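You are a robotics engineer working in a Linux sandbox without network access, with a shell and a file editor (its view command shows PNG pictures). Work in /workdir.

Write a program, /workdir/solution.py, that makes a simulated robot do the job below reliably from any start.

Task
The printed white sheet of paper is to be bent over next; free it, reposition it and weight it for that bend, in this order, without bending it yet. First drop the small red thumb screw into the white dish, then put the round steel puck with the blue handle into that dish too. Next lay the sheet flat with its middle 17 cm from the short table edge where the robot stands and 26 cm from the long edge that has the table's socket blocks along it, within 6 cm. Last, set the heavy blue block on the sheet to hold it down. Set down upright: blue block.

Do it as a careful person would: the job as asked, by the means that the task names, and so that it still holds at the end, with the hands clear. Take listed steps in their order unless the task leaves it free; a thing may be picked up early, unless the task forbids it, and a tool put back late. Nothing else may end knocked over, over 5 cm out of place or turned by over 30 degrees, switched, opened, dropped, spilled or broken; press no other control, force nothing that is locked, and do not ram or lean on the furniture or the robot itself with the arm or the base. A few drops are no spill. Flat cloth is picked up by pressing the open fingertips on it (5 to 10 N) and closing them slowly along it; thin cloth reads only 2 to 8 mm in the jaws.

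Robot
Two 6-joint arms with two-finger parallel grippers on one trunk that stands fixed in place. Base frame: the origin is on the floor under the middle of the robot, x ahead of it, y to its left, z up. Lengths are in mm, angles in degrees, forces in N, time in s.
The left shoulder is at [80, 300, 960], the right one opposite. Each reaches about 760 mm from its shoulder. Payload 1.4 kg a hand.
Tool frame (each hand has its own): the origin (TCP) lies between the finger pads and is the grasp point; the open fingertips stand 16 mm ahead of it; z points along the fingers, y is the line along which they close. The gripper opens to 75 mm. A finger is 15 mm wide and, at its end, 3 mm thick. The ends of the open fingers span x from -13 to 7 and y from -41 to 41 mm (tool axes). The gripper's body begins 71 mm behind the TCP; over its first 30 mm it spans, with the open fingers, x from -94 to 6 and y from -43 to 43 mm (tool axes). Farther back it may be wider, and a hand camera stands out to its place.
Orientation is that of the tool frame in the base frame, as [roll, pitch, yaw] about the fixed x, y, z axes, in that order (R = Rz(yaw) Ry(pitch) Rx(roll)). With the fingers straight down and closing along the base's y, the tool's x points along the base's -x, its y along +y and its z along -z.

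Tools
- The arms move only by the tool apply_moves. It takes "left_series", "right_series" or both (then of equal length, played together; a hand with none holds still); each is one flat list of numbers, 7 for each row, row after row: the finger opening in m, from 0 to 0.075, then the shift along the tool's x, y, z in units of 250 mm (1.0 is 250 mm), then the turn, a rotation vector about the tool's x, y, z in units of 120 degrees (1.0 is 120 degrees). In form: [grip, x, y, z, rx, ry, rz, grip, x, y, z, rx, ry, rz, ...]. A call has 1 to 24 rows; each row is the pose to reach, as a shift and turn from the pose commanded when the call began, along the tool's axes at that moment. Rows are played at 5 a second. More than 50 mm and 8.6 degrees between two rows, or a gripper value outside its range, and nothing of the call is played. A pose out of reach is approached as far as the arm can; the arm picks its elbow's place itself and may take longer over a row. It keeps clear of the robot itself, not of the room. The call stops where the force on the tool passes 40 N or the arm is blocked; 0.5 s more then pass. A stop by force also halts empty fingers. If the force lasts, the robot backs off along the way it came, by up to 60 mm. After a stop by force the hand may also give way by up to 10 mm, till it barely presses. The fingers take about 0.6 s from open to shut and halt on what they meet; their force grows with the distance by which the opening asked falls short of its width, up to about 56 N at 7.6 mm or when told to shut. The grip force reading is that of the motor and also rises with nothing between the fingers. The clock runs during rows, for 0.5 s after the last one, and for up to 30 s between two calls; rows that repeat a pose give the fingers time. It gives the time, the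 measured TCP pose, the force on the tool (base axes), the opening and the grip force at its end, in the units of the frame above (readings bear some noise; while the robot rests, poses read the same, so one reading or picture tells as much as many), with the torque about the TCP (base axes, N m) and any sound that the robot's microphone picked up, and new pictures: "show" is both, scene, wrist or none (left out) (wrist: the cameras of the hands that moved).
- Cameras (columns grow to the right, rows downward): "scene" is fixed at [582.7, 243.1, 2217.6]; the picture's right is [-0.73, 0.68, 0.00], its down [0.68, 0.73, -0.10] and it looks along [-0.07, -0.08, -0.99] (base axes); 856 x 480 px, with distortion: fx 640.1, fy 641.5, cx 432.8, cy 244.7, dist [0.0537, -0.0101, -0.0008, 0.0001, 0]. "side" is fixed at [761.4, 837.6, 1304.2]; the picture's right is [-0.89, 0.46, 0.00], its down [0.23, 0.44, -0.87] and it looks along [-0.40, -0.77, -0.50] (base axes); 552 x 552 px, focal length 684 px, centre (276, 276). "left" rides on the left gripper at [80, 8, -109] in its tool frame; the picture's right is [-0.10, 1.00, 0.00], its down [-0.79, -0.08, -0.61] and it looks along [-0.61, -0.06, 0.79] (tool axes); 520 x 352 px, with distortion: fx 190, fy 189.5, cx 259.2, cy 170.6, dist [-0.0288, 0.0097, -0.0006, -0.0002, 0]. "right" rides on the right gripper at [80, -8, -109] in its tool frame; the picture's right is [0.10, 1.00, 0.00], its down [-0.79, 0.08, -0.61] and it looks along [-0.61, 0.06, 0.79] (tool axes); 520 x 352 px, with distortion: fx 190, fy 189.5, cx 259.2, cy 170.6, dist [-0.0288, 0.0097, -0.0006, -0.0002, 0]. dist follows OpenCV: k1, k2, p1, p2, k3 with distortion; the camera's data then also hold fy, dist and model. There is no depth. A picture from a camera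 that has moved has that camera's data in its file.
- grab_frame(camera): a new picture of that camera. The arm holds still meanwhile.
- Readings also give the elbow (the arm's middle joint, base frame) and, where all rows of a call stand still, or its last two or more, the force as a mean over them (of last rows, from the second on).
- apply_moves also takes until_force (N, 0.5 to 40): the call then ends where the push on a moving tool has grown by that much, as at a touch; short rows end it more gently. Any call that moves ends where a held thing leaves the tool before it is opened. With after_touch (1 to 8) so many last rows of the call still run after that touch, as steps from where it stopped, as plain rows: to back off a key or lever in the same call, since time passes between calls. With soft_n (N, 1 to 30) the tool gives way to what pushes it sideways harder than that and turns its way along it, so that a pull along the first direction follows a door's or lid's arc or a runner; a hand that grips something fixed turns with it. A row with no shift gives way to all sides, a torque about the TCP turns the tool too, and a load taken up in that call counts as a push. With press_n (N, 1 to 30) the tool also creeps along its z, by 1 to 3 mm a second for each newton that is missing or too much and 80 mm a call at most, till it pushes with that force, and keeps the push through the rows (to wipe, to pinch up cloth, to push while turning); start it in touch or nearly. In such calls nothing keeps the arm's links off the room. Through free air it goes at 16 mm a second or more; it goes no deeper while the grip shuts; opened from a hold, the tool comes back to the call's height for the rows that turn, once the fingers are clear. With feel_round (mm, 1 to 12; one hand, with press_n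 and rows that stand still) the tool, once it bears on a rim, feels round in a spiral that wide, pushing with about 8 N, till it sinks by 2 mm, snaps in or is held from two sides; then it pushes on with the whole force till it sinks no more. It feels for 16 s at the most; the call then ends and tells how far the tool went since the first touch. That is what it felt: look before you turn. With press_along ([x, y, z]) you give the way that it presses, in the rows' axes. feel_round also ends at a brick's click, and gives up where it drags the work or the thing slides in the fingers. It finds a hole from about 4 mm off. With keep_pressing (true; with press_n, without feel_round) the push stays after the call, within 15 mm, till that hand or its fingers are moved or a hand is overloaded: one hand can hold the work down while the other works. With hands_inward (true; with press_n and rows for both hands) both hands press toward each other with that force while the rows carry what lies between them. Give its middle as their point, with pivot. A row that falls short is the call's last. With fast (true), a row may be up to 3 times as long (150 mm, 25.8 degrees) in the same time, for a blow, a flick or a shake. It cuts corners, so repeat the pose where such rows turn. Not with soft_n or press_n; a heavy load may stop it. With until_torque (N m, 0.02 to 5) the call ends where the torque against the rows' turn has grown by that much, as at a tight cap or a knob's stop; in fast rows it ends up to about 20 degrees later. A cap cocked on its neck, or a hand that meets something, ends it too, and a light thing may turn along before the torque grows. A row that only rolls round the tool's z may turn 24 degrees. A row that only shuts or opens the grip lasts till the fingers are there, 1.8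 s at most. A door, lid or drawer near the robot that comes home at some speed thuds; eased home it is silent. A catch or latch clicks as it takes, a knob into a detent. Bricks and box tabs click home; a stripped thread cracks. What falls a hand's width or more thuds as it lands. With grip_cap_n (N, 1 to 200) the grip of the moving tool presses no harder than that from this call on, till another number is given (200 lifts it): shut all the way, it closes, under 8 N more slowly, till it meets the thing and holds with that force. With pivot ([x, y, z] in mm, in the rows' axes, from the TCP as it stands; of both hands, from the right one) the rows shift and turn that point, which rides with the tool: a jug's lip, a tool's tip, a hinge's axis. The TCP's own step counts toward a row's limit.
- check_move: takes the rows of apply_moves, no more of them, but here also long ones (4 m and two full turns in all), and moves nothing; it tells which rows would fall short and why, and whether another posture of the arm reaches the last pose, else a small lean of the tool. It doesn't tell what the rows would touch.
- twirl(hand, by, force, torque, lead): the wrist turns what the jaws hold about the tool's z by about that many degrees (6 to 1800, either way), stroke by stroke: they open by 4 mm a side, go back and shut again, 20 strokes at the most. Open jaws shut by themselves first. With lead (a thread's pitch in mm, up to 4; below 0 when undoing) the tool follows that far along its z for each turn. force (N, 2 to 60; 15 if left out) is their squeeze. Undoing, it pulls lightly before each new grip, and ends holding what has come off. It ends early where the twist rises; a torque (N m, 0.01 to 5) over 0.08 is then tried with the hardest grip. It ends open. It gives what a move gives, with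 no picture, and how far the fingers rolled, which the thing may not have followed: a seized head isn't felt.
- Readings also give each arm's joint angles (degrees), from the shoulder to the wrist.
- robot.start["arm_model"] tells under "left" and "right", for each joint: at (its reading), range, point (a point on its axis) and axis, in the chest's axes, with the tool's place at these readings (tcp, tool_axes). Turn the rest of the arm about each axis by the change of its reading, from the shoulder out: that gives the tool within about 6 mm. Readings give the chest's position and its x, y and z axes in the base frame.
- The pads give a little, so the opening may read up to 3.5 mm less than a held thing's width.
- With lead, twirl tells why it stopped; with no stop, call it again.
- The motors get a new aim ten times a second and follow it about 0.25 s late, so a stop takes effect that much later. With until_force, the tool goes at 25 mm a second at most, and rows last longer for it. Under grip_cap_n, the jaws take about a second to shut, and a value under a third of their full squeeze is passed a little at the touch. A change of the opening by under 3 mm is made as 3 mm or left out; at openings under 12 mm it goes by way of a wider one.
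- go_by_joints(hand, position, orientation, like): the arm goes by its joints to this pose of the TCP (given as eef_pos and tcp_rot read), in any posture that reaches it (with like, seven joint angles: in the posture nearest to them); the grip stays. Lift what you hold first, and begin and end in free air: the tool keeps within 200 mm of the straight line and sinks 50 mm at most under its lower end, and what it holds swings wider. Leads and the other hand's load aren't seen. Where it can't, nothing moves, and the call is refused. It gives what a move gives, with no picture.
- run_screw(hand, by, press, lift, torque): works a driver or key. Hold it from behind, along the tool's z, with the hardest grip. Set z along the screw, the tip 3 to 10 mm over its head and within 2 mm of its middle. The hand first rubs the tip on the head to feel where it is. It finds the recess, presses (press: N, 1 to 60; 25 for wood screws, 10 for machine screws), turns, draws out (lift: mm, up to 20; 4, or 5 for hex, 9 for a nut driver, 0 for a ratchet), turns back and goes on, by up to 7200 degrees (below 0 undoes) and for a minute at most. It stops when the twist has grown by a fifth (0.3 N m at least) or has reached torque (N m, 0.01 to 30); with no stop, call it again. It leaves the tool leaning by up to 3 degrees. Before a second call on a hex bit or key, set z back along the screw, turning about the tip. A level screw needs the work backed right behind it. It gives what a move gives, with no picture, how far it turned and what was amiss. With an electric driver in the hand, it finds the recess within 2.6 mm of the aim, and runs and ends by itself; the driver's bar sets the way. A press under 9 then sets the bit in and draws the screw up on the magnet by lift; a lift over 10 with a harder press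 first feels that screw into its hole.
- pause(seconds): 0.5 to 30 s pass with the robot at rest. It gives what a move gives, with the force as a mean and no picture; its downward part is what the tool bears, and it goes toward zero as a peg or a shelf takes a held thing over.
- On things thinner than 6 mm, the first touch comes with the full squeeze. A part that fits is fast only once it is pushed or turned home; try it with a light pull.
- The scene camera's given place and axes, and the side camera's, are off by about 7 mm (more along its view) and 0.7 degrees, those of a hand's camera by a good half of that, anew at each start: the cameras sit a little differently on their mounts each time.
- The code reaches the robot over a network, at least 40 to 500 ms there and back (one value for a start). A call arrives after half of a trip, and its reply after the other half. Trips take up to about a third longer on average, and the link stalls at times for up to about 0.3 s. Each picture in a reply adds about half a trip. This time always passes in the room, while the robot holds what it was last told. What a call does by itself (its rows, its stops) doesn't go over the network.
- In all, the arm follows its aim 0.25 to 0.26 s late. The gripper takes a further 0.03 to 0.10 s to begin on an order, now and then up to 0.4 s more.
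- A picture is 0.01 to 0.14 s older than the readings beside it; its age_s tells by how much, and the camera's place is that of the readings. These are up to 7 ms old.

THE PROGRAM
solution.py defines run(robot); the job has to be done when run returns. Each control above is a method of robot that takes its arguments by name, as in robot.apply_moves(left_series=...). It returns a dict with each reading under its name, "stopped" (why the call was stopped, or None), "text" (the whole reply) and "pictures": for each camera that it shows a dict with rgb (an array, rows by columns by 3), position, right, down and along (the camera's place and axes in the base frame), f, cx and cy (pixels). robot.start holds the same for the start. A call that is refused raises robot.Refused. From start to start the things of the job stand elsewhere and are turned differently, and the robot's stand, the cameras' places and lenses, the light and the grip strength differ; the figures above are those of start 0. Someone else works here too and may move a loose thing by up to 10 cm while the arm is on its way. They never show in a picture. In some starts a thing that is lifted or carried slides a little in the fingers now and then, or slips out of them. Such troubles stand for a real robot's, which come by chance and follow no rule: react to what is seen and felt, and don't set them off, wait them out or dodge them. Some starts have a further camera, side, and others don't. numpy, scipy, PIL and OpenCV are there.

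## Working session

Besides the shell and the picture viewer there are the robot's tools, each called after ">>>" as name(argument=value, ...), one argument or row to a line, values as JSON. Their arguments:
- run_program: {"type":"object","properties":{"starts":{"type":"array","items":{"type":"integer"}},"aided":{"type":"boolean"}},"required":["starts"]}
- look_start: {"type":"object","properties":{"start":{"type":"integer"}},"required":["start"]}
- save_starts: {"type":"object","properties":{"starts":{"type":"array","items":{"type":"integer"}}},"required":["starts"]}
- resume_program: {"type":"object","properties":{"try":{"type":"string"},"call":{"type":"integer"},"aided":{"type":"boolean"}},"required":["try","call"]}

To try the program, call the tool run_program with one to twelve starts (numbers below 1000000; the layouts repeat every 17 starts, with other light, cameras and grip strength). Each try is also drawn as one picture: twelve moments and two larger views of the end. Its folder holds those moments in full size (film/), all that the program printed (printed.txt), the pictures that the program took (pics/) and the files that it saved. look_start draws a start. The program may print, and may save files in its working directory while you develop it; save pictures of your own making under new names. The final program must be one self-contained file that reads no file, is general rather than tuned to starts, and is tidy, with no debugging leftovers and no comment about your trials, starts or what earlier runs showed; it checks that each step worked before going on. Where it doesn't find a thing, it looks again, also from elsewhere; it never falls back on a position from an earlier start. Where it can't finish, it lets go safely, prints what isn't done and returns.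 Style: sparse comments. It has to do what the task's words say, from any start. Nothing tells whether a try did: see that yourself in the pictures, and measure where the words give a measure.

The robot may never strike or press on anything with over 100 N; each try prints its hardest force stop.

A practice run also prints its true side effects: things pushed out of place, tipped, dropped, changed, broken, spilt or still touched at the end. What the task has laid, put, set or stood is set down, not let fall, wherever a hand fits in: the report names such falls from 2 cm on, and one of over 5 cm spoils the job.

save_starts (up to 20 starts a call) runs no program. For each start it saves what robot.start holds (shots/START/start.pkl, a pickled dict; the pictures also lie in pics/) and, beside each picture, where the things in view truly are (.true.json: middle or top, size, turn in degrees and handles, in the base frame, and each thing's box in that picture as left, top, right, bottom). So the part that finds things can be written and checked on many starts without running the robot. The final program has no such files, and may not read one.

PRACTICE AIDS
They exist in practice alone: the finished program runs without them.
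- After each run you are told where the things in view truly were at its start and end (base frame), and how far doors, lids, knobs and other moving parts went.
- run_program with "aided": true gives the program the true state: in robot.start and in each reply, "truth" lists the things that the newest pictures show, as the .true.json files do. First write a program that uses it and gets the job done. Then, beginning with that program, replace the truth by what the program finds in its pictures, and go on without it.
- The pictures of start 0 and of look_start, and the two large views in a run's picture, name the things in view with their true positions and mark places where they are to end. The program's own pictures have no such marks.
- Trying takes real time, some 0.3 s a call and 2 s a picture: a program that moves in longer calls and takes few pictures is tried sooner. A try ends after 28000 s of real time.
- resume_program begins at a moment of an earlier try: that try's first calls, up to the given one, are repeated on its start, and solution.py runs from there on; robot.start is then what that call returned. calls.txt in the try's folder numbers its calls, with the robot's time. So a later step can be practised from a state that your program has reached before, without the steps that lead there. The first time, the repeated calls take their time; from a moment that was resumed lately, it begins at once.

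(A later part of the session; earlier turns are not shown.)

View /workdir/view/sc0.png

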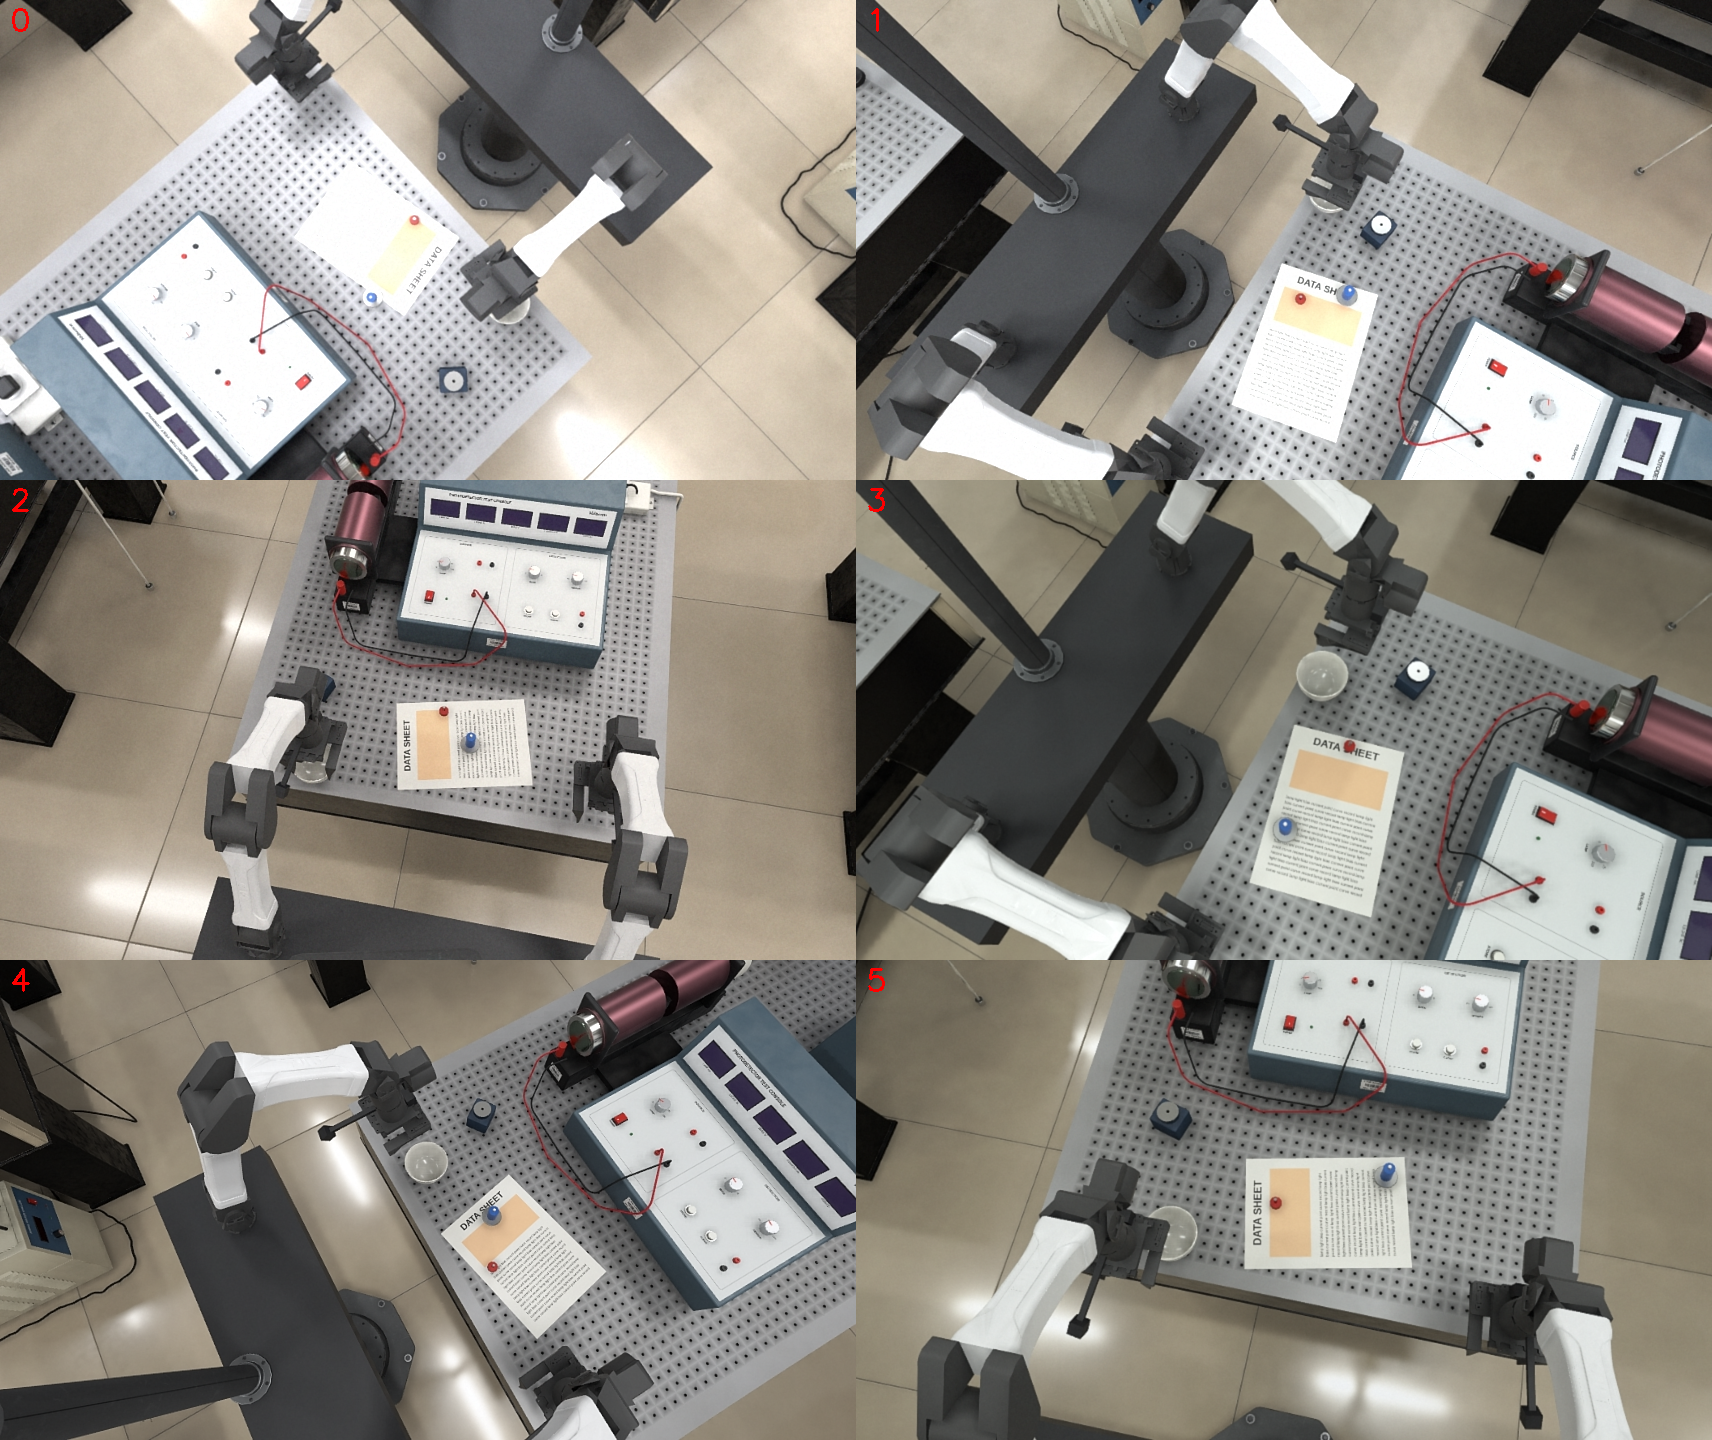

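View /workdir/view/sc1.png

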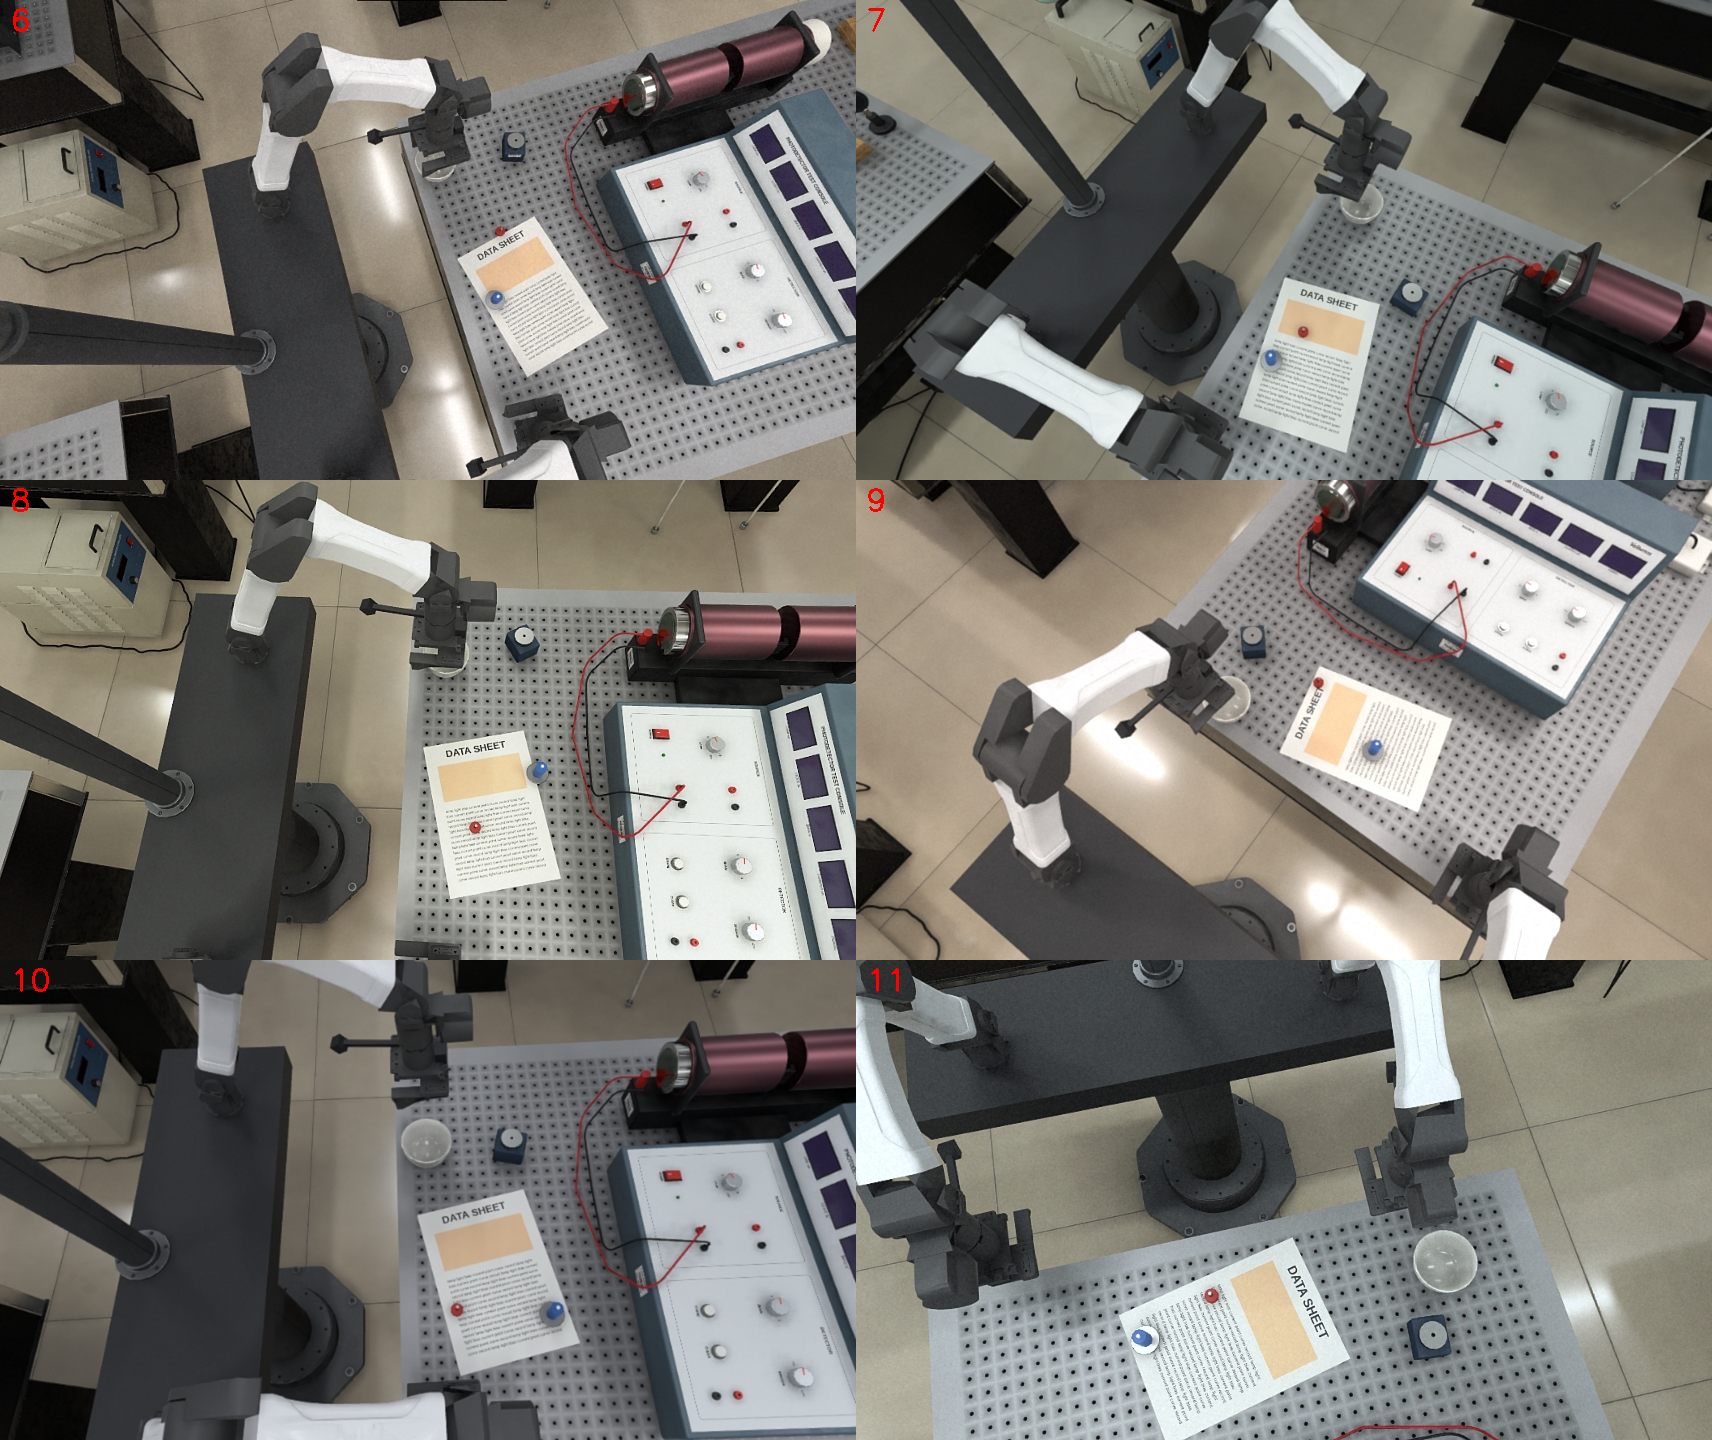

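View /workdir/view/sc2.png

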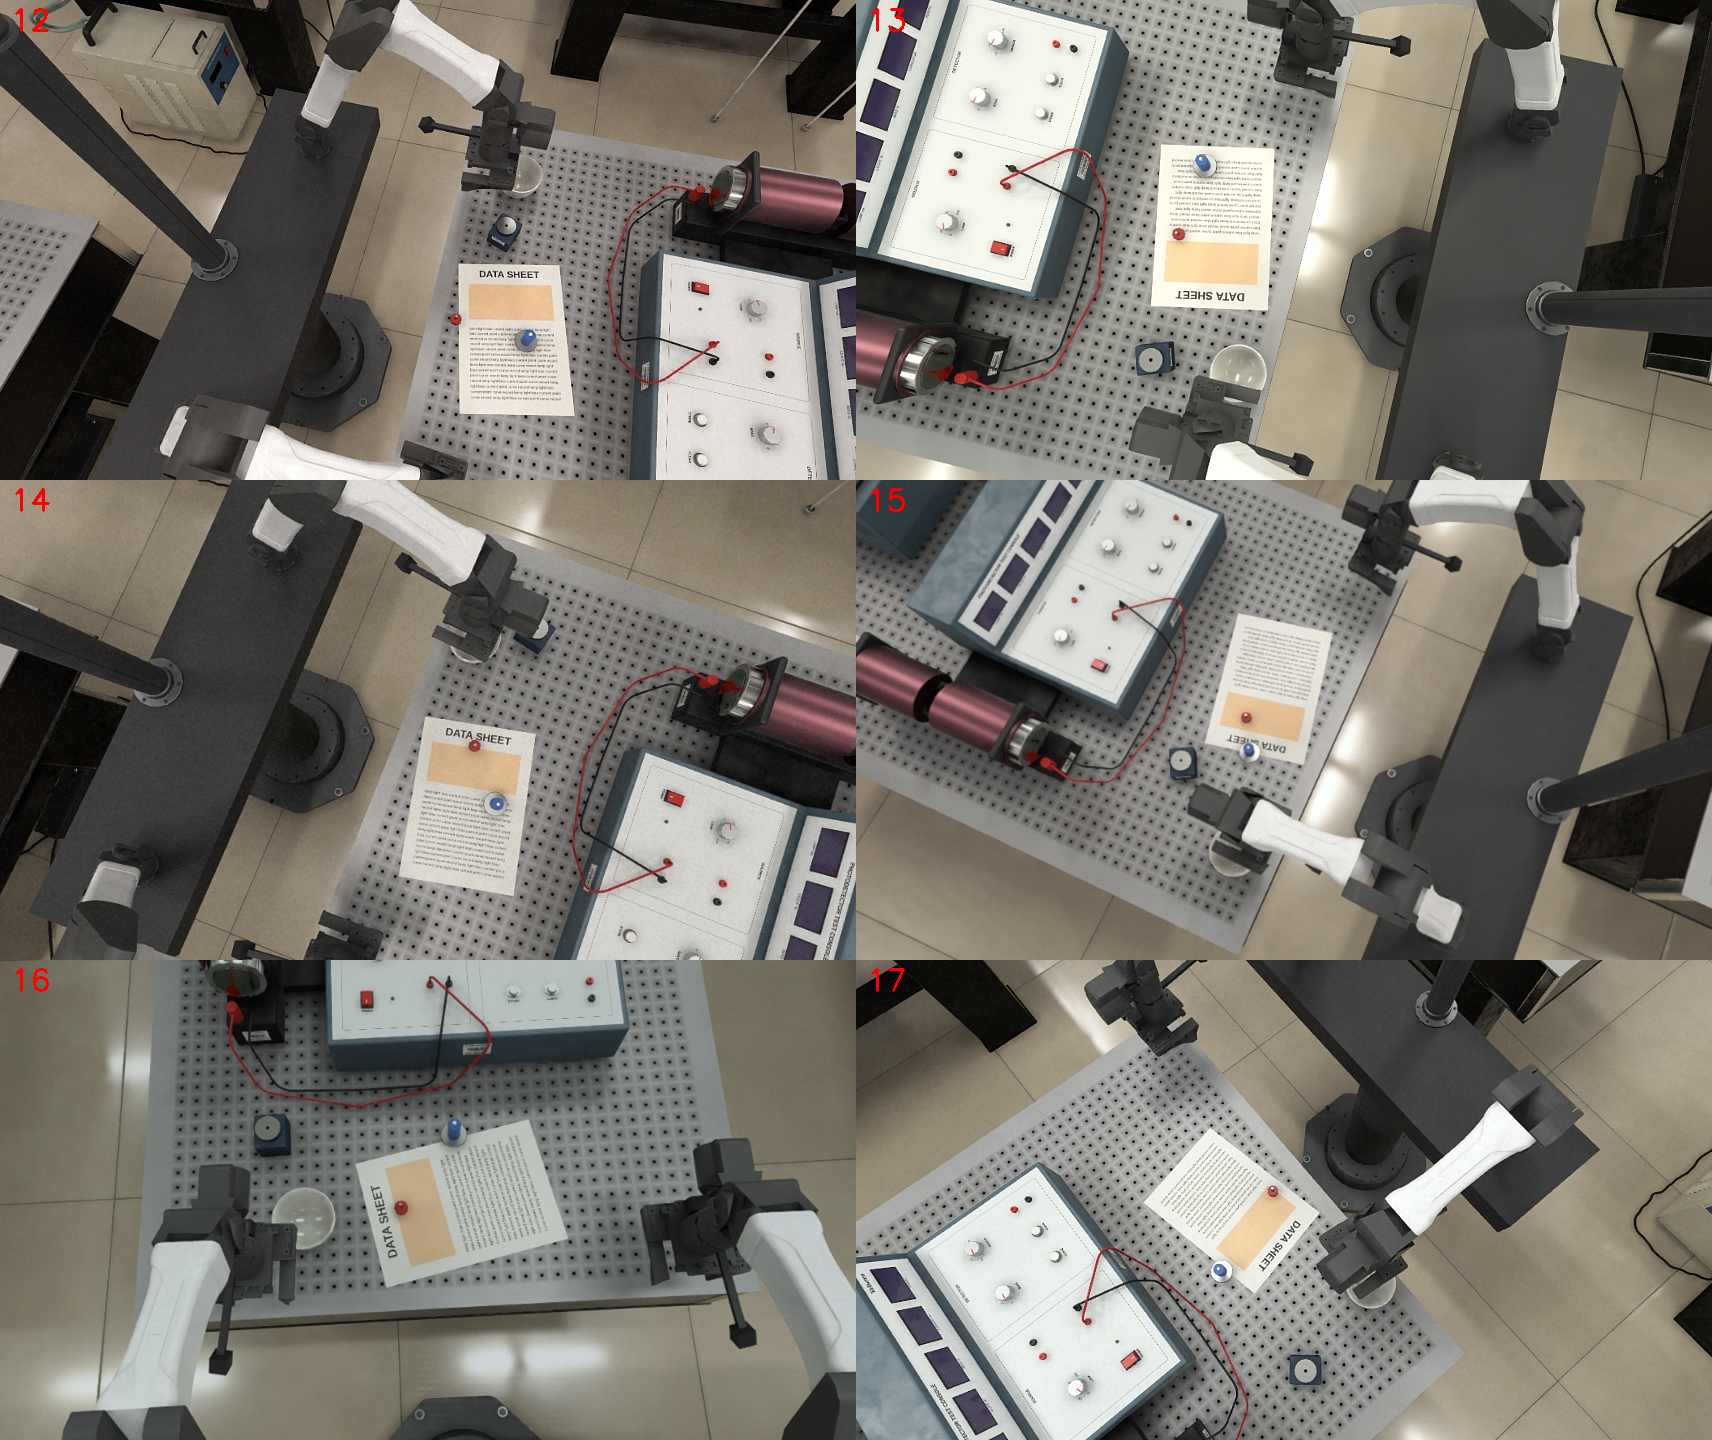

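```bash
cd /workdir; python3 -c "
import json
for s in range(20):
    th={}
    for c in ['scene','left','right','side']:
        try: d=json.load(open(f'shots/{s}/pics/000_{c}.true.json'))
        except: continue
        for t in d['things']: th.setdefault(t['name'],t); th[t['name']].setdefault('cams',[]).append(c)
    print(s)
    for n,t in th.items(): print('   ',n,t['centre'],t.get('size'),t.get('yaw'),t.get('tilt'),t.get('own_corners',''),t['cams'])
"
```

```text
0
    thumb screw [463.0, 78.0, 814.0] [22.0, 22.0, 28.0] 105.0 0  ['scene', 'left', 'right', 'side']
    porcelain dish [439.0, 344.0, 826.0] [96.0, 94.0, 52.0] 111.0 0  ['scene', 'left', 'right', 'side']
    polishing puck [645.0, 142.0, 825.0] [44.0, 43.0, 50.0] -9.0 0  ['scene', 'left', 'right', 'side']
    data sheet [550.0, 50.0, 800.0] None None None [[478.0, -117.0, 800.0], [684.0, -73.0, 800.0], [622.0, 217.0, 800.0], [416.0, 173.0, 800.0]] ['scene', 'left', 'right', 'side']
    riser block [635.0, 388.0, 827.0] [50.0, 58.0, 55.0] -130.0 0  ['scene', 'left', 'right', 'side']
1
    thumb screw [489.0, 77.0, 814.0] [22.0, 22.0, 28.0] 8.0 0  ['scene', 'left', 'right', 'side']
    porcelain dish [430.0, 302.0, 826.0] [96.0, 94.0, 52.0] -140.0 0  ['scene', 'left', 'right', 'side']
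    polishing puck [567.0, 132.0, 825.0] [44.0, 43.0, 50.0] -113.0 0  ['scene', 'left', 'right', 'side']
    data sheet [550.0, 0.0, 800.0] None None None [[478.0, -167.0, 800.0], [684.0, -123.0, 800.0], [622.0, 167.0, 801.0], [416.0, 123.0, 800.0]] ['scene', 'left', 'right', 'side']
    riser block [557.0, 285.0, 827.0] [50.0, 58.0, 55.0] 169.0 0  ['scene', 'left', 'right', 'side']
2
    thumb screw [619.0, 55.0, 814.0] [22.0, 22.0, 28.0] -113.0 0  ['scene', 'left', 'right', 'side']
    porcelain dish [434.0, 310.0, 826.0] [96.0, 94.0, 52.0] -83.0 0  ['scene', 'left', 'right', 'side']
    polishing puck [548.0, -17.0, 825.0] [44.0, 43.0, 50.0] 107.0 0  ['scene', 'left', 'right', 'side']
    data sheet [550.0, 0.0, 800.0] None None None [[478.0, -167.0, 800.0], [684.0, -123.0, 800.0], [622.0, 167.0, 800.0], [416.0, 123.0, 800.0]] ['scene', 'left', 'right', 'side']
    riser block [627.0, 351.0, 827.0] [50.0, 58.0, 55.0] 159.0 0  ['scene', 'left', 'right', 'side']
3
    thumb screw [527.0, 130.0, 814.0] [22.0, 22.0, 28.0] -163.0 0  ['scene', 'left', 'right', 'side']
    porcelain dish [425.0, 219.0, 826.0] [96.0, 94.0, 52.0] -86.0 0  ['scene', 'left', 'right', 'side']
    polishing puck [492.0, -61.0, 825.0] [44.0, 43.0, 50.0] 49.0 0  ['scene', 'left', 'right', 'side']
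    data sheet [550.0, 0.0, 800.0] None None None [[478.0, -167.0, 800.0], [684.0, -123.0, 800.0], [622.0, 167.0, 801.0], [416.0, 123.0, 800.0]] ['scene', 'left', 'right', 'side']
    riser block [581.0, 303.0, 827.0] [50.0, 58.0, 55.0] 166.0 0  ['scene', 'left', 'right', 'side']
4
    thumb screw [476.0, -46.0, 814.0] [22.0, 22.0, 28.0] 128.0 0  ['scene', 'left', 'right', 'side']
    porcelain dish [463.0, 220.0, 826.0] [96.0, 94.0, 52.0] -177.0 0  ['scene', 'left', 'right', 'side']
    polishing puck [534.0, 51.0, 825.0] [44.0, 43.0, 50.0] 4.0 0  ['scene', 'left', 'right', 'side']
    data sheet [550.0, -50.0, 800.0] None None None [[478.0, -217.0, 800.0], [684.0, -173.0, 800.0], [622.0, 117.0, 801.0], [416.0, 73.0, 800.0]] ['scene', 'left', 'right', 'side']
    riser block [636.0, 267.0, 827.0] [50.0, 58.0, 55.0] 124.0 0  ['scene', 'left', 'right', 'side']
5
    thumb screw [596.0, 94.0, 814.0] [22.0, 22.0, 28.0] 32.0 0  ['scene', 'left', 'right', 'side']
    porcelain dish [493.0, 258.0, 826.0] [96.0, 94.0, 52.0] 92.0 0  ['scene', 'left', 'right', 'side']
    polishing puck [686.0, -95.0, 825.0] [44.0, 43.0, 50.0] 73.0 0  ['scene', 'left', 'right', 'side']
    data sheet [600.0, 0.0, 800.0] None None None [[528.0, -167.0, 800.0], [734.0, -123.0, 800.0], [672.0, 167.0, 801.0], [466.0, 123.0, 800.0]] ['scene', 'left', 'right', 'side']
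    riser block [713.0, 319.0, 827.0] [50.0, 58.0, 55.0] 163.0 0  ['scene', 'left', 'right', 'side']
6
    thumb screw [532.0, 105.0, 814.0] [22.0, 22.0, 28.0] 48.0 1  ['scene', 'left', 'right', 'side']
    porcelain dish [436.0, 301.0, 826.0] [96.0, 94.0, 52.0] -172.0 0  ['scene', 'left', 'right', 'side']
    polishing puck [467.0, -42.0, 825.0] [44.0, 43.0, 50.0] -129.0 0  ['scene', 'left', 'right', 'side']
    data sheet [550.0, -50.0, 800.0] None None None [[478.0, -217.0, 800.0], [684.0, -173.0, 800.0], [622.0, 117.0, 801.0], [416.0, 73.0, 800.0]] ['scene', 'left', 'right', 'side']
    riser block [629.0, 291.0, 827.0] [50.0, 58.0, 55.0] -19.0 0  ['scene', 'left', 'right', 'side']
7
    thumb screw [509.0, -15.0, 814.0] [22.0, 22.0, 28.0] 173.0 0  ['scene', 'left', 'right', 'side']
    porcelain dish [487.0, 299.0, 826.0] [96.0, 94.0, 52.0] -64.0 0  ['scene', 'left', 'right', 'side']
    polishing puck [481.0, -97.0, 825.0] [44.0, 43.0, 50.0] 92.0 0  ['scene', 'left', 'right', 'side']
    data sheet [550.0, -50.0, 800.0] None None None [[478.0, -217.0, 800.0], [684.0, -173.0, 800.0], [622.0, 117.0, 800.0], [416.0, 73.0, 800.0]] ['scene', 'left', 'right', 'side']
    riser block [668.0, 151.0, 827.0] [50.0, 58.0, 55.0] -97.0 0  ['scene', 'left', 'right', 'side']
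8
    thumb screw [523.0, -36.0, 814.0] [22.0, 22.0, 28.0] 7.0 0  ['scene', 'left', 'right', 'side']
    porcelain dish [457.0, 314.0, 826.0] [96.0, 94.0, 52.0] -59.0 0  ['scene', 'left', 'right', 'side']
    polishing puck [646.0, 76.0, 825.0] [44.0, 43.0, 50.0] -61.0 0  ['scene', 'left', 'right', 'side']
    data sheet [550.0, 0.0, 800.0] None None None [[478.0, -167.0, 800.0], [684.0, -123.0, 800.0], [622.0, 167.0, 800.0], [416.0, 123.0, 800.0]] ['scene', 'left', 'right', 'side']
    riser block [619.0, 357.0, 827.0] [50.0, 58.0, 55.0] -151.0 0  ['scene', 'left', 'right', 'side']
9
    thumb screw [637.0, 146.0, 814.0] [22.0, 22.0, 28.0] -50.0 0  ['scene', 'left', 'right', 'side']
    porcelain dish [484.0, 266.0, 826.0] [96.0, 94.0, 52.0] -43.0 0  ['scene', 'left', 'right', 'side']
    polishing puck [579.0, -29.0, 825.0] [44.0, 43.0, 50.0] -46.0 0  ['scene', 'left', 'right', 'side']
    data sheet [600.0, 0.0, 800.0] None None None [[528.0, -167.0, 800.0], [734.0, -123.0, 800.0], [672.0, 167.0, 800.0], [466.0, 123.0, 800.0]] ['scene', 'left', 'right', 'side']
    riser block [625.0, 308.0, 827.0] [50.0, 58.0, 55.0] 131.0 0  ['scene', 'left', 'right', 'side']
10
    thumb screw [479.0, -109.0, 814.0] [22.0, 22.0, 28.0] 104.0 0  ['scene', 'left', 'right', 'side']
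    porcelain dish [440.0, 204.0, 826.0] [96.0, 94.0, 52.0] 78.0 0  ['scene', 'left', 'right', 'side']
    polishing puck [642.0, -124.0, 825.0] [44.0, 43.0, 50.0] 122.0 0  ['scene', 'left', 'right', 'side']
    data sheet [550.0, -50.0, 800.0] None None None [[478.0, -217.0, 800.0], [684.0, -173.0, 800.0], [622.0, 117.0, 800.0], [416.0, 73.0, 800.0]] ['scene', 'left', 'right', 'side']
    riser block [601.0, 199.0, 827.0] [50.0, 58.0, 55.0] 76.0 0  ['scene', 'left', 'right', 'side']
11
    thumb screw [532.0, -21.0, 814.0] [22.0, 22.0, 28.0] 150.0 0  ['scene', 'left', 'right', 'side']
    porcelain dish [567.0, 338.0, 826.0] [96.0, 94.0, 52.0] -175.0 0  ['scene', 'left', 'right', 'side']
    polishing puck [576.0, -131.0, 825.0] [44.0, 43.0, 50.0] 28.0 0  ['scene', 'left', 'right', 'side']
    data sheet [600.0, 0.0, 800.0] None None None [[528.0, -167.0, 800.0], [734.0, -123.0, 800.0], [672.0, 167.0, 800.0], [466.0, 123.0, 800.0]] ['scene', 'left', 'right', 'side']
    riser block [669.0, 287.0, 827.0] [50.0, 58.0, 55.0] -95.0 0  ['scene', 'left', 'right', 'side']
12
    thumb screw [436.0, 4.0, 814.0] [22.0, 22.0, 28.0] 35.0 1  ['scene', 'left', 'right', 'side']
    porcelain dish [505.0, 337.0, 826.0] [96.0, 94.0, 52.0] 6.0 0  ['scene', 'left', 'right', 'side']
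    polishing puck [577.0, -8.0, 825.0] [44.0, 43.0, 50.0] -67.0 0  ['scene', 'left', 'right', 'side']
    data sheet [550.0, 0.0, 800.0] None None None [[478.0, -167.0, 800.0], [684.0, -123.0, 800.0], [622.0, 167.0, 800.0], [416.0, 123.0, 800.0]] ['scene', 'left', 'right', 'side']
    riser block [497.0, 205.0, 827.0] [50.0, 58.0, 55.0] -20.0 0  ['scene', 'left', 'right', 'side']
13
    thumb screw [607.0, 30.0, 814.0] [22.0, 22.0, 28.0] -173.0 0  ['scene', 'left', 'right', 'side']
    porcelain dish [436.0, 236.0, 826.0] [96.0, 94.0, 52.0] -172.0 0  ['scene', 'left', 'right', 'side']
    polishing puck [593.0, -103.0, 825.0] [44.0, 43.0, 50.0] -147.0 0  ['scene', 'left', 'right', 'side']
    data sheet [550.0, 0.0, 800.0] None None None [[478.0, -167.0, 800.0], [684.0, -123.0, 800.0], [622.0, 167.0, 800.0], [416.0, 123.0, 800.0]] ['scene', 'left', 'right', 'side']
    riser block [584.0, 250.0, 827.0] [50.0, 58.0, 55.0] -70.0 0  ['scene', 'left', 'right', 'side']
14
    thumb screw [523.0, 104.0, 814.0] [22.0, 22.0, 28.0] -172.0 0  ['scene', 'left', 'right', 'side']
    porcelain dish [451.0, 286.0, 826.0] [96.0, 94.0, 52.0] 173.0 0  ['scene', 'left', 'right', 'side']
    polishing puck [596.0, 18.0, 825.0] [44.0, 43.0, 50.0] 40.0 0  ['scene', 'left', 'right', 'side']
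    data sheet [550.0, 0.0, 800.0] None None None [[478.0, -167.0, 800.0], [684.0, -123.0, 800.0], [622.0, 167.0, 800.0], [416.0, 123.0, 800.0]] ['scene', 'left', 'right', 'side']
    riser block [552.0, 341.0, 827.0] [50.0, 58.0, 55.0] -104.0 0  ['scene', 'left', 'right', 'side']
15
    thumb screw [566.0, 83.0, 814.0] [22.0, 22.0, 28.0] -133.0 0  ['scene', 'left', 'right', 'side']
    porcelain dish [466.0, 339.0, 826.0] [96.0, 94.0, 52.0] -179.0 0  ['scene', 'left', 'right', 'side']
    polishing puck [528.0, 147.0, 825.0] [44.0, 43.0, 50.0] -124.0 1  ['scene', 'left', 'right', 'side']
    data sheet [550.0, 0.0, 800.0] None None None [[478.0, -167.0, 800.0], [684.0, -123.0, 800.0], [622.0, 167.0, 801.0], [416.0, 123.0, 800.0]] ['scene', 'left', 'right', 'side']
    riser block [637.0, 226.0, 827.0] [50.0, 58.0, 55.0] -150.0 0  ['scene', 'left', 'right', 'side']
16
    thumb screw [542.0, 95.0, 814.0] [22.0, 22.0, 28.0] 149.0 0  ['scene', 'left', 'right', 'side']
    porcelain dish [522.0, 242.0, 826.0] [96.0, 94.0, 52.0] -171.0 0  ['scene', 'left', 'right', 'side']
    polishing puck [661.0, 3.0, 825.0] [44.0, 43.0, 50.0] 99.0 0  ['scene', 'left', 'right', 'side']
    data sheet [550.0, 0.0, 800.0] None None None [[478.0, -167.0, 800.0], [684.0, -123.0, 800.0], [622.0, 167.0, 801.0], [416.0, 123.0, 800.0]] ['scene', 'left', 'right', 'side']
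    riser block [670.0, 297.0, 827.0] [50.0, 58.0, 55.0] 91.0 0  ['scene', 'left', 'right', 'side']
17
    thumb screw [463.0, 78.0, 814.0] [22.0, 22.0, 28.0] 105.0 0  ['scene', 'left', 'right', 'side']
    porcelain dish [439.0, 344.0, 826.0] [96.0, 94.0, 52.0] 111.0 0  ['scene', 'left', 'right', 'side']
    polishing puck [645.0, 142.0, 825.0] [44.0, 43.0, 50.0] -9.0 0  ['scene', 'left', 'right', 'side']
    data sheet [550.0, 50.0, 800.0] None None None [[478.0, -117.0, 800.0], [684.0, -73.0, 800.0], [622.0, 217.0, 800.0], [416.0, 173.0, 800.0]] ['scene', 'left', 'right', 'side']
    riser block [635.0, 388.0, 827.0] [50.0, 58.0, 55.0] -130.0 0  ['scene', 'left', 'right', 'side']
18
    thumb screw [489.0, 77.0, 814.0] [22.0, 22.0, 28.0] 8.0 0  ['scene', 'left', 'right', 'side']
    porcelain dish [430.0, 302.0, 826.0] [96.0, 94.0, 52.0] -140.0 0  ['scene', 'left', 'right', 'side']
    polishing puck [567.0, 132.0, 825.0] [44.0, 43.0, 50.0] -113.0 0  ['scene', 'left', 'right', 'side']
    data sheet [550.0, 0.0, 800.0] None None None [[478.0, -167.0, 800.0], [684.0, -123.0, 800.0], [622.0, 167.0, 801.0], [416.0, 123.0, 800.0]] ['scene', 'left', 'right', 'side']
    riser block [557.0, 285.0, 827.0] [50.0, 58.0, 55.0] 169.0 0  ['scene', 'left', 'right', 'side']
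19
    thumb screw [619.0, 55.0, 814.0] [22.0, 22.0, 28.0] -113.0 0  ['scene', 'left', 'right', 'side']
    porcelain dish [434.0, 310.0, 826.0] [96.0, 94.0, 52.0] -83.0 0  ['scene', 'left', 'right', 'side']
    polishing puck [548.0, -17.0, 825.0] [44.0, 43.0, 50.0] 107.0 0  ['scene', 'left', 'right', 'side']
    data sheet [550.0, 0.0, 800.0] None None None [[478.0, -167.0, 800.0], [684.0, -123.0, 800.0], [622.0, 167.0, 800.0], [416.0, 123.0, 800.0]] ['scene', 'left', 'right', 'side']
    riser block [627.0, 351.0, 827.0] [50.0, 58.0, 55.0] 159.0 0  ['scene', 'left', 'right', 'side']
```

```bash
cd /workdir; cat > util.py <<'E'
import pickle,cv2,numpy as np,json
def load(s): return pickle.load(open(f'/workdir/shots/{s}/start.pkl','rb'))
def truth(s):
    th={}
    for c in ['scene','left','right','side']:
        try: d=json.load(open(f'/workdir/shots/{s}/pics/000_{c}.true.json'))
        except: continue
        for t in d['things']: th.setdefault(t['name'],t)
    return th
def project(p,P):
    P=np.asarray(P,float)-np.asarray(p['position'])
    z=P@np.asarray(p['along']); z=np.maximum(z,1e-3)
    x=P@np.asarray(p['right'])/z; y=P@np.asarray(p['down'])/z
    k1,k2,p1,p2,k3=p.get('dist',np.zeros(5))
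    r2=x*x+y*y; k=1+r2*(k1+r2*(k2+r2*k3))
    xd=x*k+2*p1*x*y+p2*(r2+2*x*x); yd=y*k+p1*(r2+2*y*y)+2*p2*x*y
    return np.stack([p['cx']+p['f']*xd,p['cy']+p.get('fy',p['f'])*yd],-1)
def ortho(p,z=800,x0=250,x1=1000,y0=-600,y1=650,res=2):
    xs=np.arange(x1,x0,-res); ys=np.arange(y1,y0,-res)
    X,Y=np.meshgrid(xs,ys,indexing='ij')
    uv=project(p,np.stack([X,Y,np.full(X.shape,z)],-1)).astype(np.float32)
    return cv2.remap(np.ascontiguousarray(p['rgb']),uv[...,0],uv[...,1],cv2.INTER_LINEAR)
def loadpic(path):
    p=json.load(open(path.replace('.png','.json')))
    p={k:(np.array(v) if isinstance(v,list) else v) for k,v in p.items()}
    p['rgb']=cv2.imread(path)[:,:,::-1].copy()
    return p
E
python3 -c "
from util import *
ims=[]
for s in range(18):
    im=ortho(load(s)['pictures']['scene'],res=2.2)[:,:,::-1].copy()
    cv2.putText(im,str(s),(10,30),0,1,(0,0,255),2); ims.append(im)
cv2.imwrite('view/o.png',np.vstack([np.hstack(ims[i:i+3]) for i in range(0,18,3)]))
"
```

```text
(no output)
```

View /workdir/view/o.png

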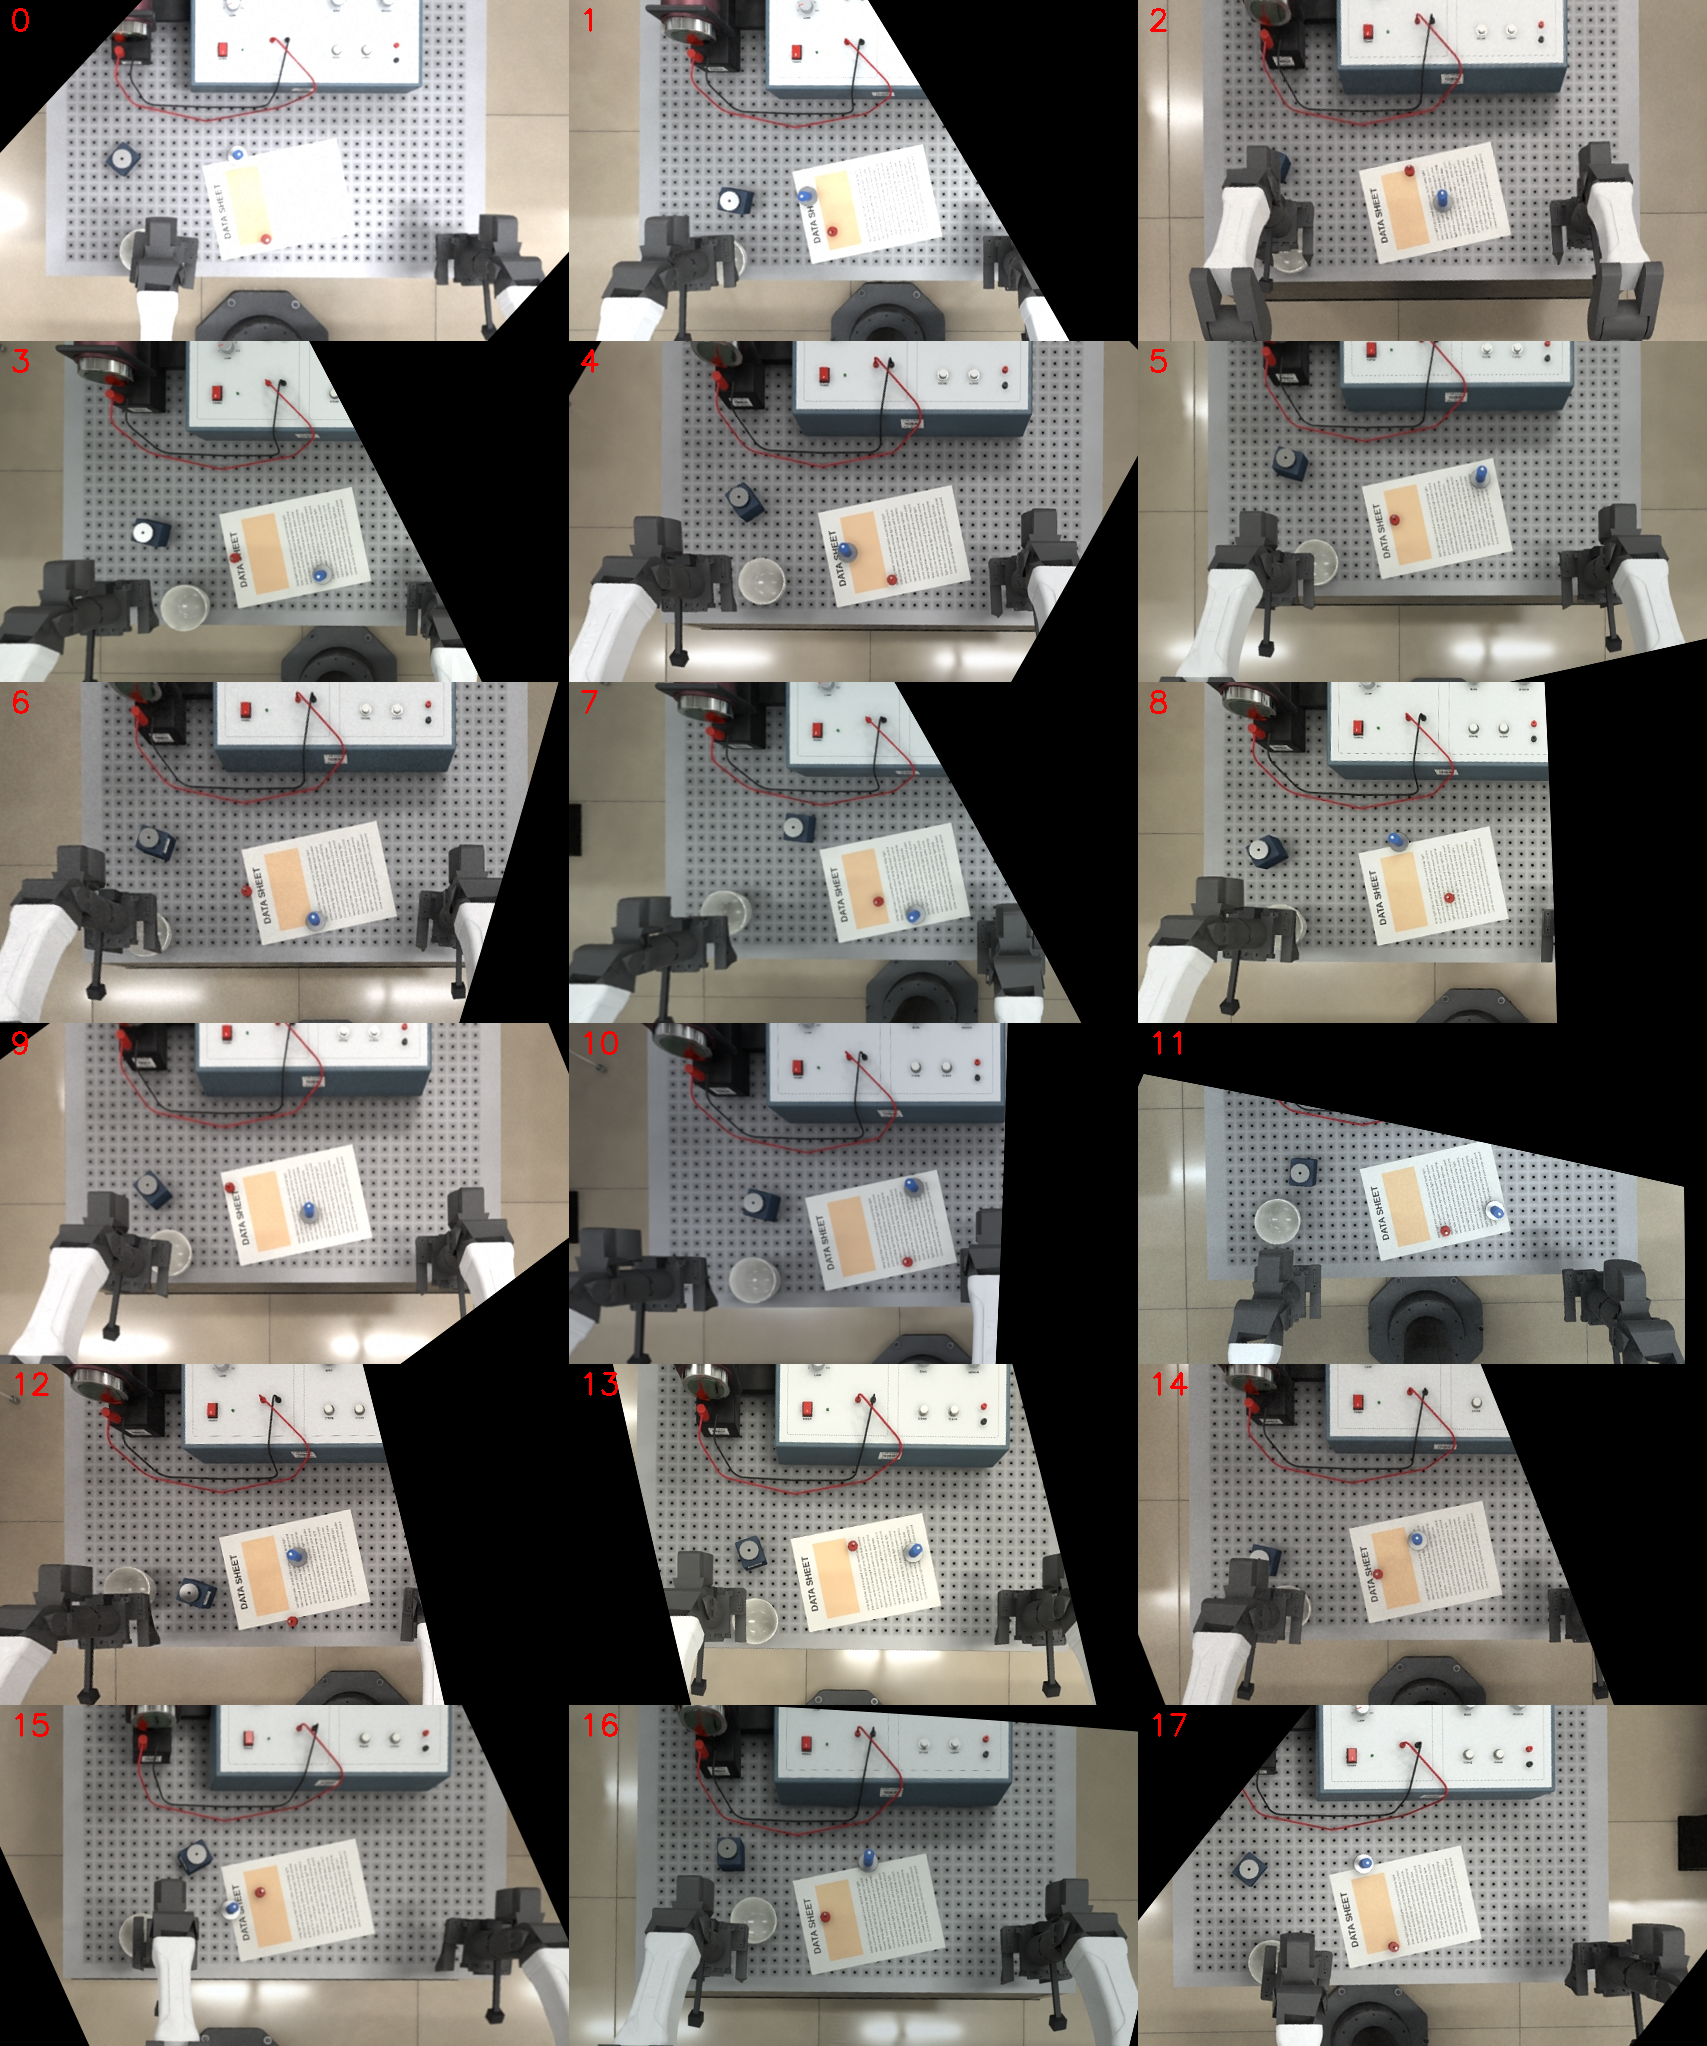

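>>> look_start(
  start=2,
)

```text
time_s: 0.0
left_eef_pos: [398.0, 299.5, 886.0]
left_tcp_rot: [179.6, 0.3, 179.5]
left_wrist_force: [0.5, -0.2, 0.6]
left_moment: [-0.01, -0.01, -0.01]
left_finger_gap: 74.9
left_finger_force: 0.0
left_joint angles: [0.3, 26.6, 0.0, 93.2, 59.9, 90.4, -0.2]
left_elbow: [197.9, 299.0, 1196.0]
right_eef_pos: [398.7, -296.8, 884.5]
right_tcp_rot: [179.6, 0.5, -179.4]
right_wrist_force: [-0.8, -0.2, -0.2]
right_moment: [-0.02, -0.02, 0.03]
right_finger_gap: 74.9
right_finger_force: 0.1
right_joint angles: [0.4, 26.6, 0.0, 93.4, 59.5, 89.6, -0.2]
right_elbow: [197.9, -299.2, 1195.9]
chest position: [0.1, 0.1, 960.0]
chest axes: [[1.0, 0.0, 0.0], [0.0, 1.0, 0.0], [0.0, 0.0, 1.0]]
pictures: runs/002_start2/pics/000_scene.png, runs/002_start2/pics/000_right.png, runs/002_start2/pics/000_left.png, runs/002_start2/pics/000_side.png
```

View /workdir/runs/002_start2/pics/000_scene.png

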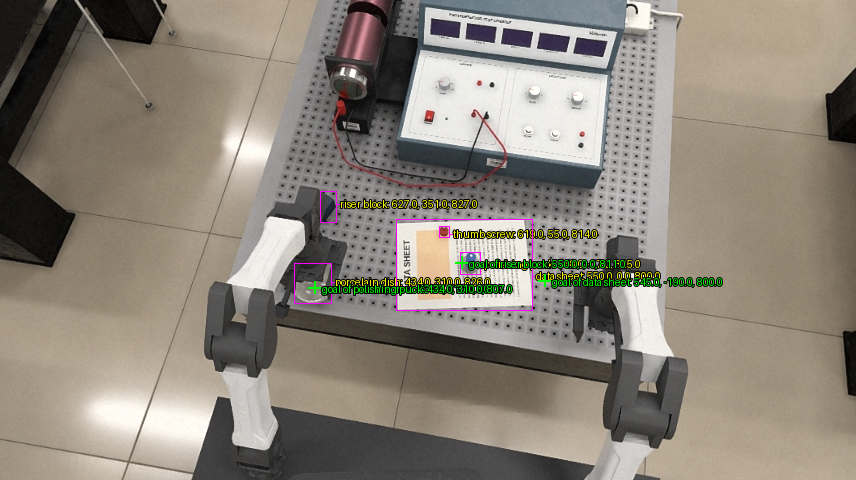

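```bash
cd /workdir; python3 -c "
from util import *
ims=[]
for s in range(1,13):
    p=load(s)['pictures']['side']
    print(s,p['position'],p['f'],p['rgb'].shape)
    im=cv2.resize(p['rgb'][:,:,::-1],(460,460))
    cv2.putText(im,str(s),(10,30),0,1,(0,0,255),2); ims.append(im)
cv2.imwrite('view/o.png',np.vstack([np.hstack(ims[i:i+4]) for i in range(0,12,4)]))
"
```

```text
1 [ 724.  -679.4 1223.5] 758.3 (552, 552, 3)
2 [ 950.8 1116.7 1285.6] 758.3 (552, 552, 3)
3 [1168.  -149.8 1308.6] 531.8 (552, 552, 3)
4 [1243.5  -95.5 1254.6] 551.8 (552, 552, 3)
5 [1406.8 -723.3 1318.3] 741.2 (552, 552, 3)
6 [1213.4   57.3 1304.4] 568.6 (552, 552, 3)
7 [1097.8  477.8 1234.1] 691.2 (552, 552, 3)
8 [ 576.3 1157.2 1482.4] 758.3 (552, 552, 3)
9 [1060.8 -487.  1296.9] 566.7 (552, 552, 3)
10 [ 992.9 -533.4 1142.1] 595.5 (552, 552, 3)
11 [1037.4 -541.5 1227. ] 553.7 (552, 552, 3)
12 [ 831.8 -616.6 1299.2] 735.8 (552, 552, 3)
```

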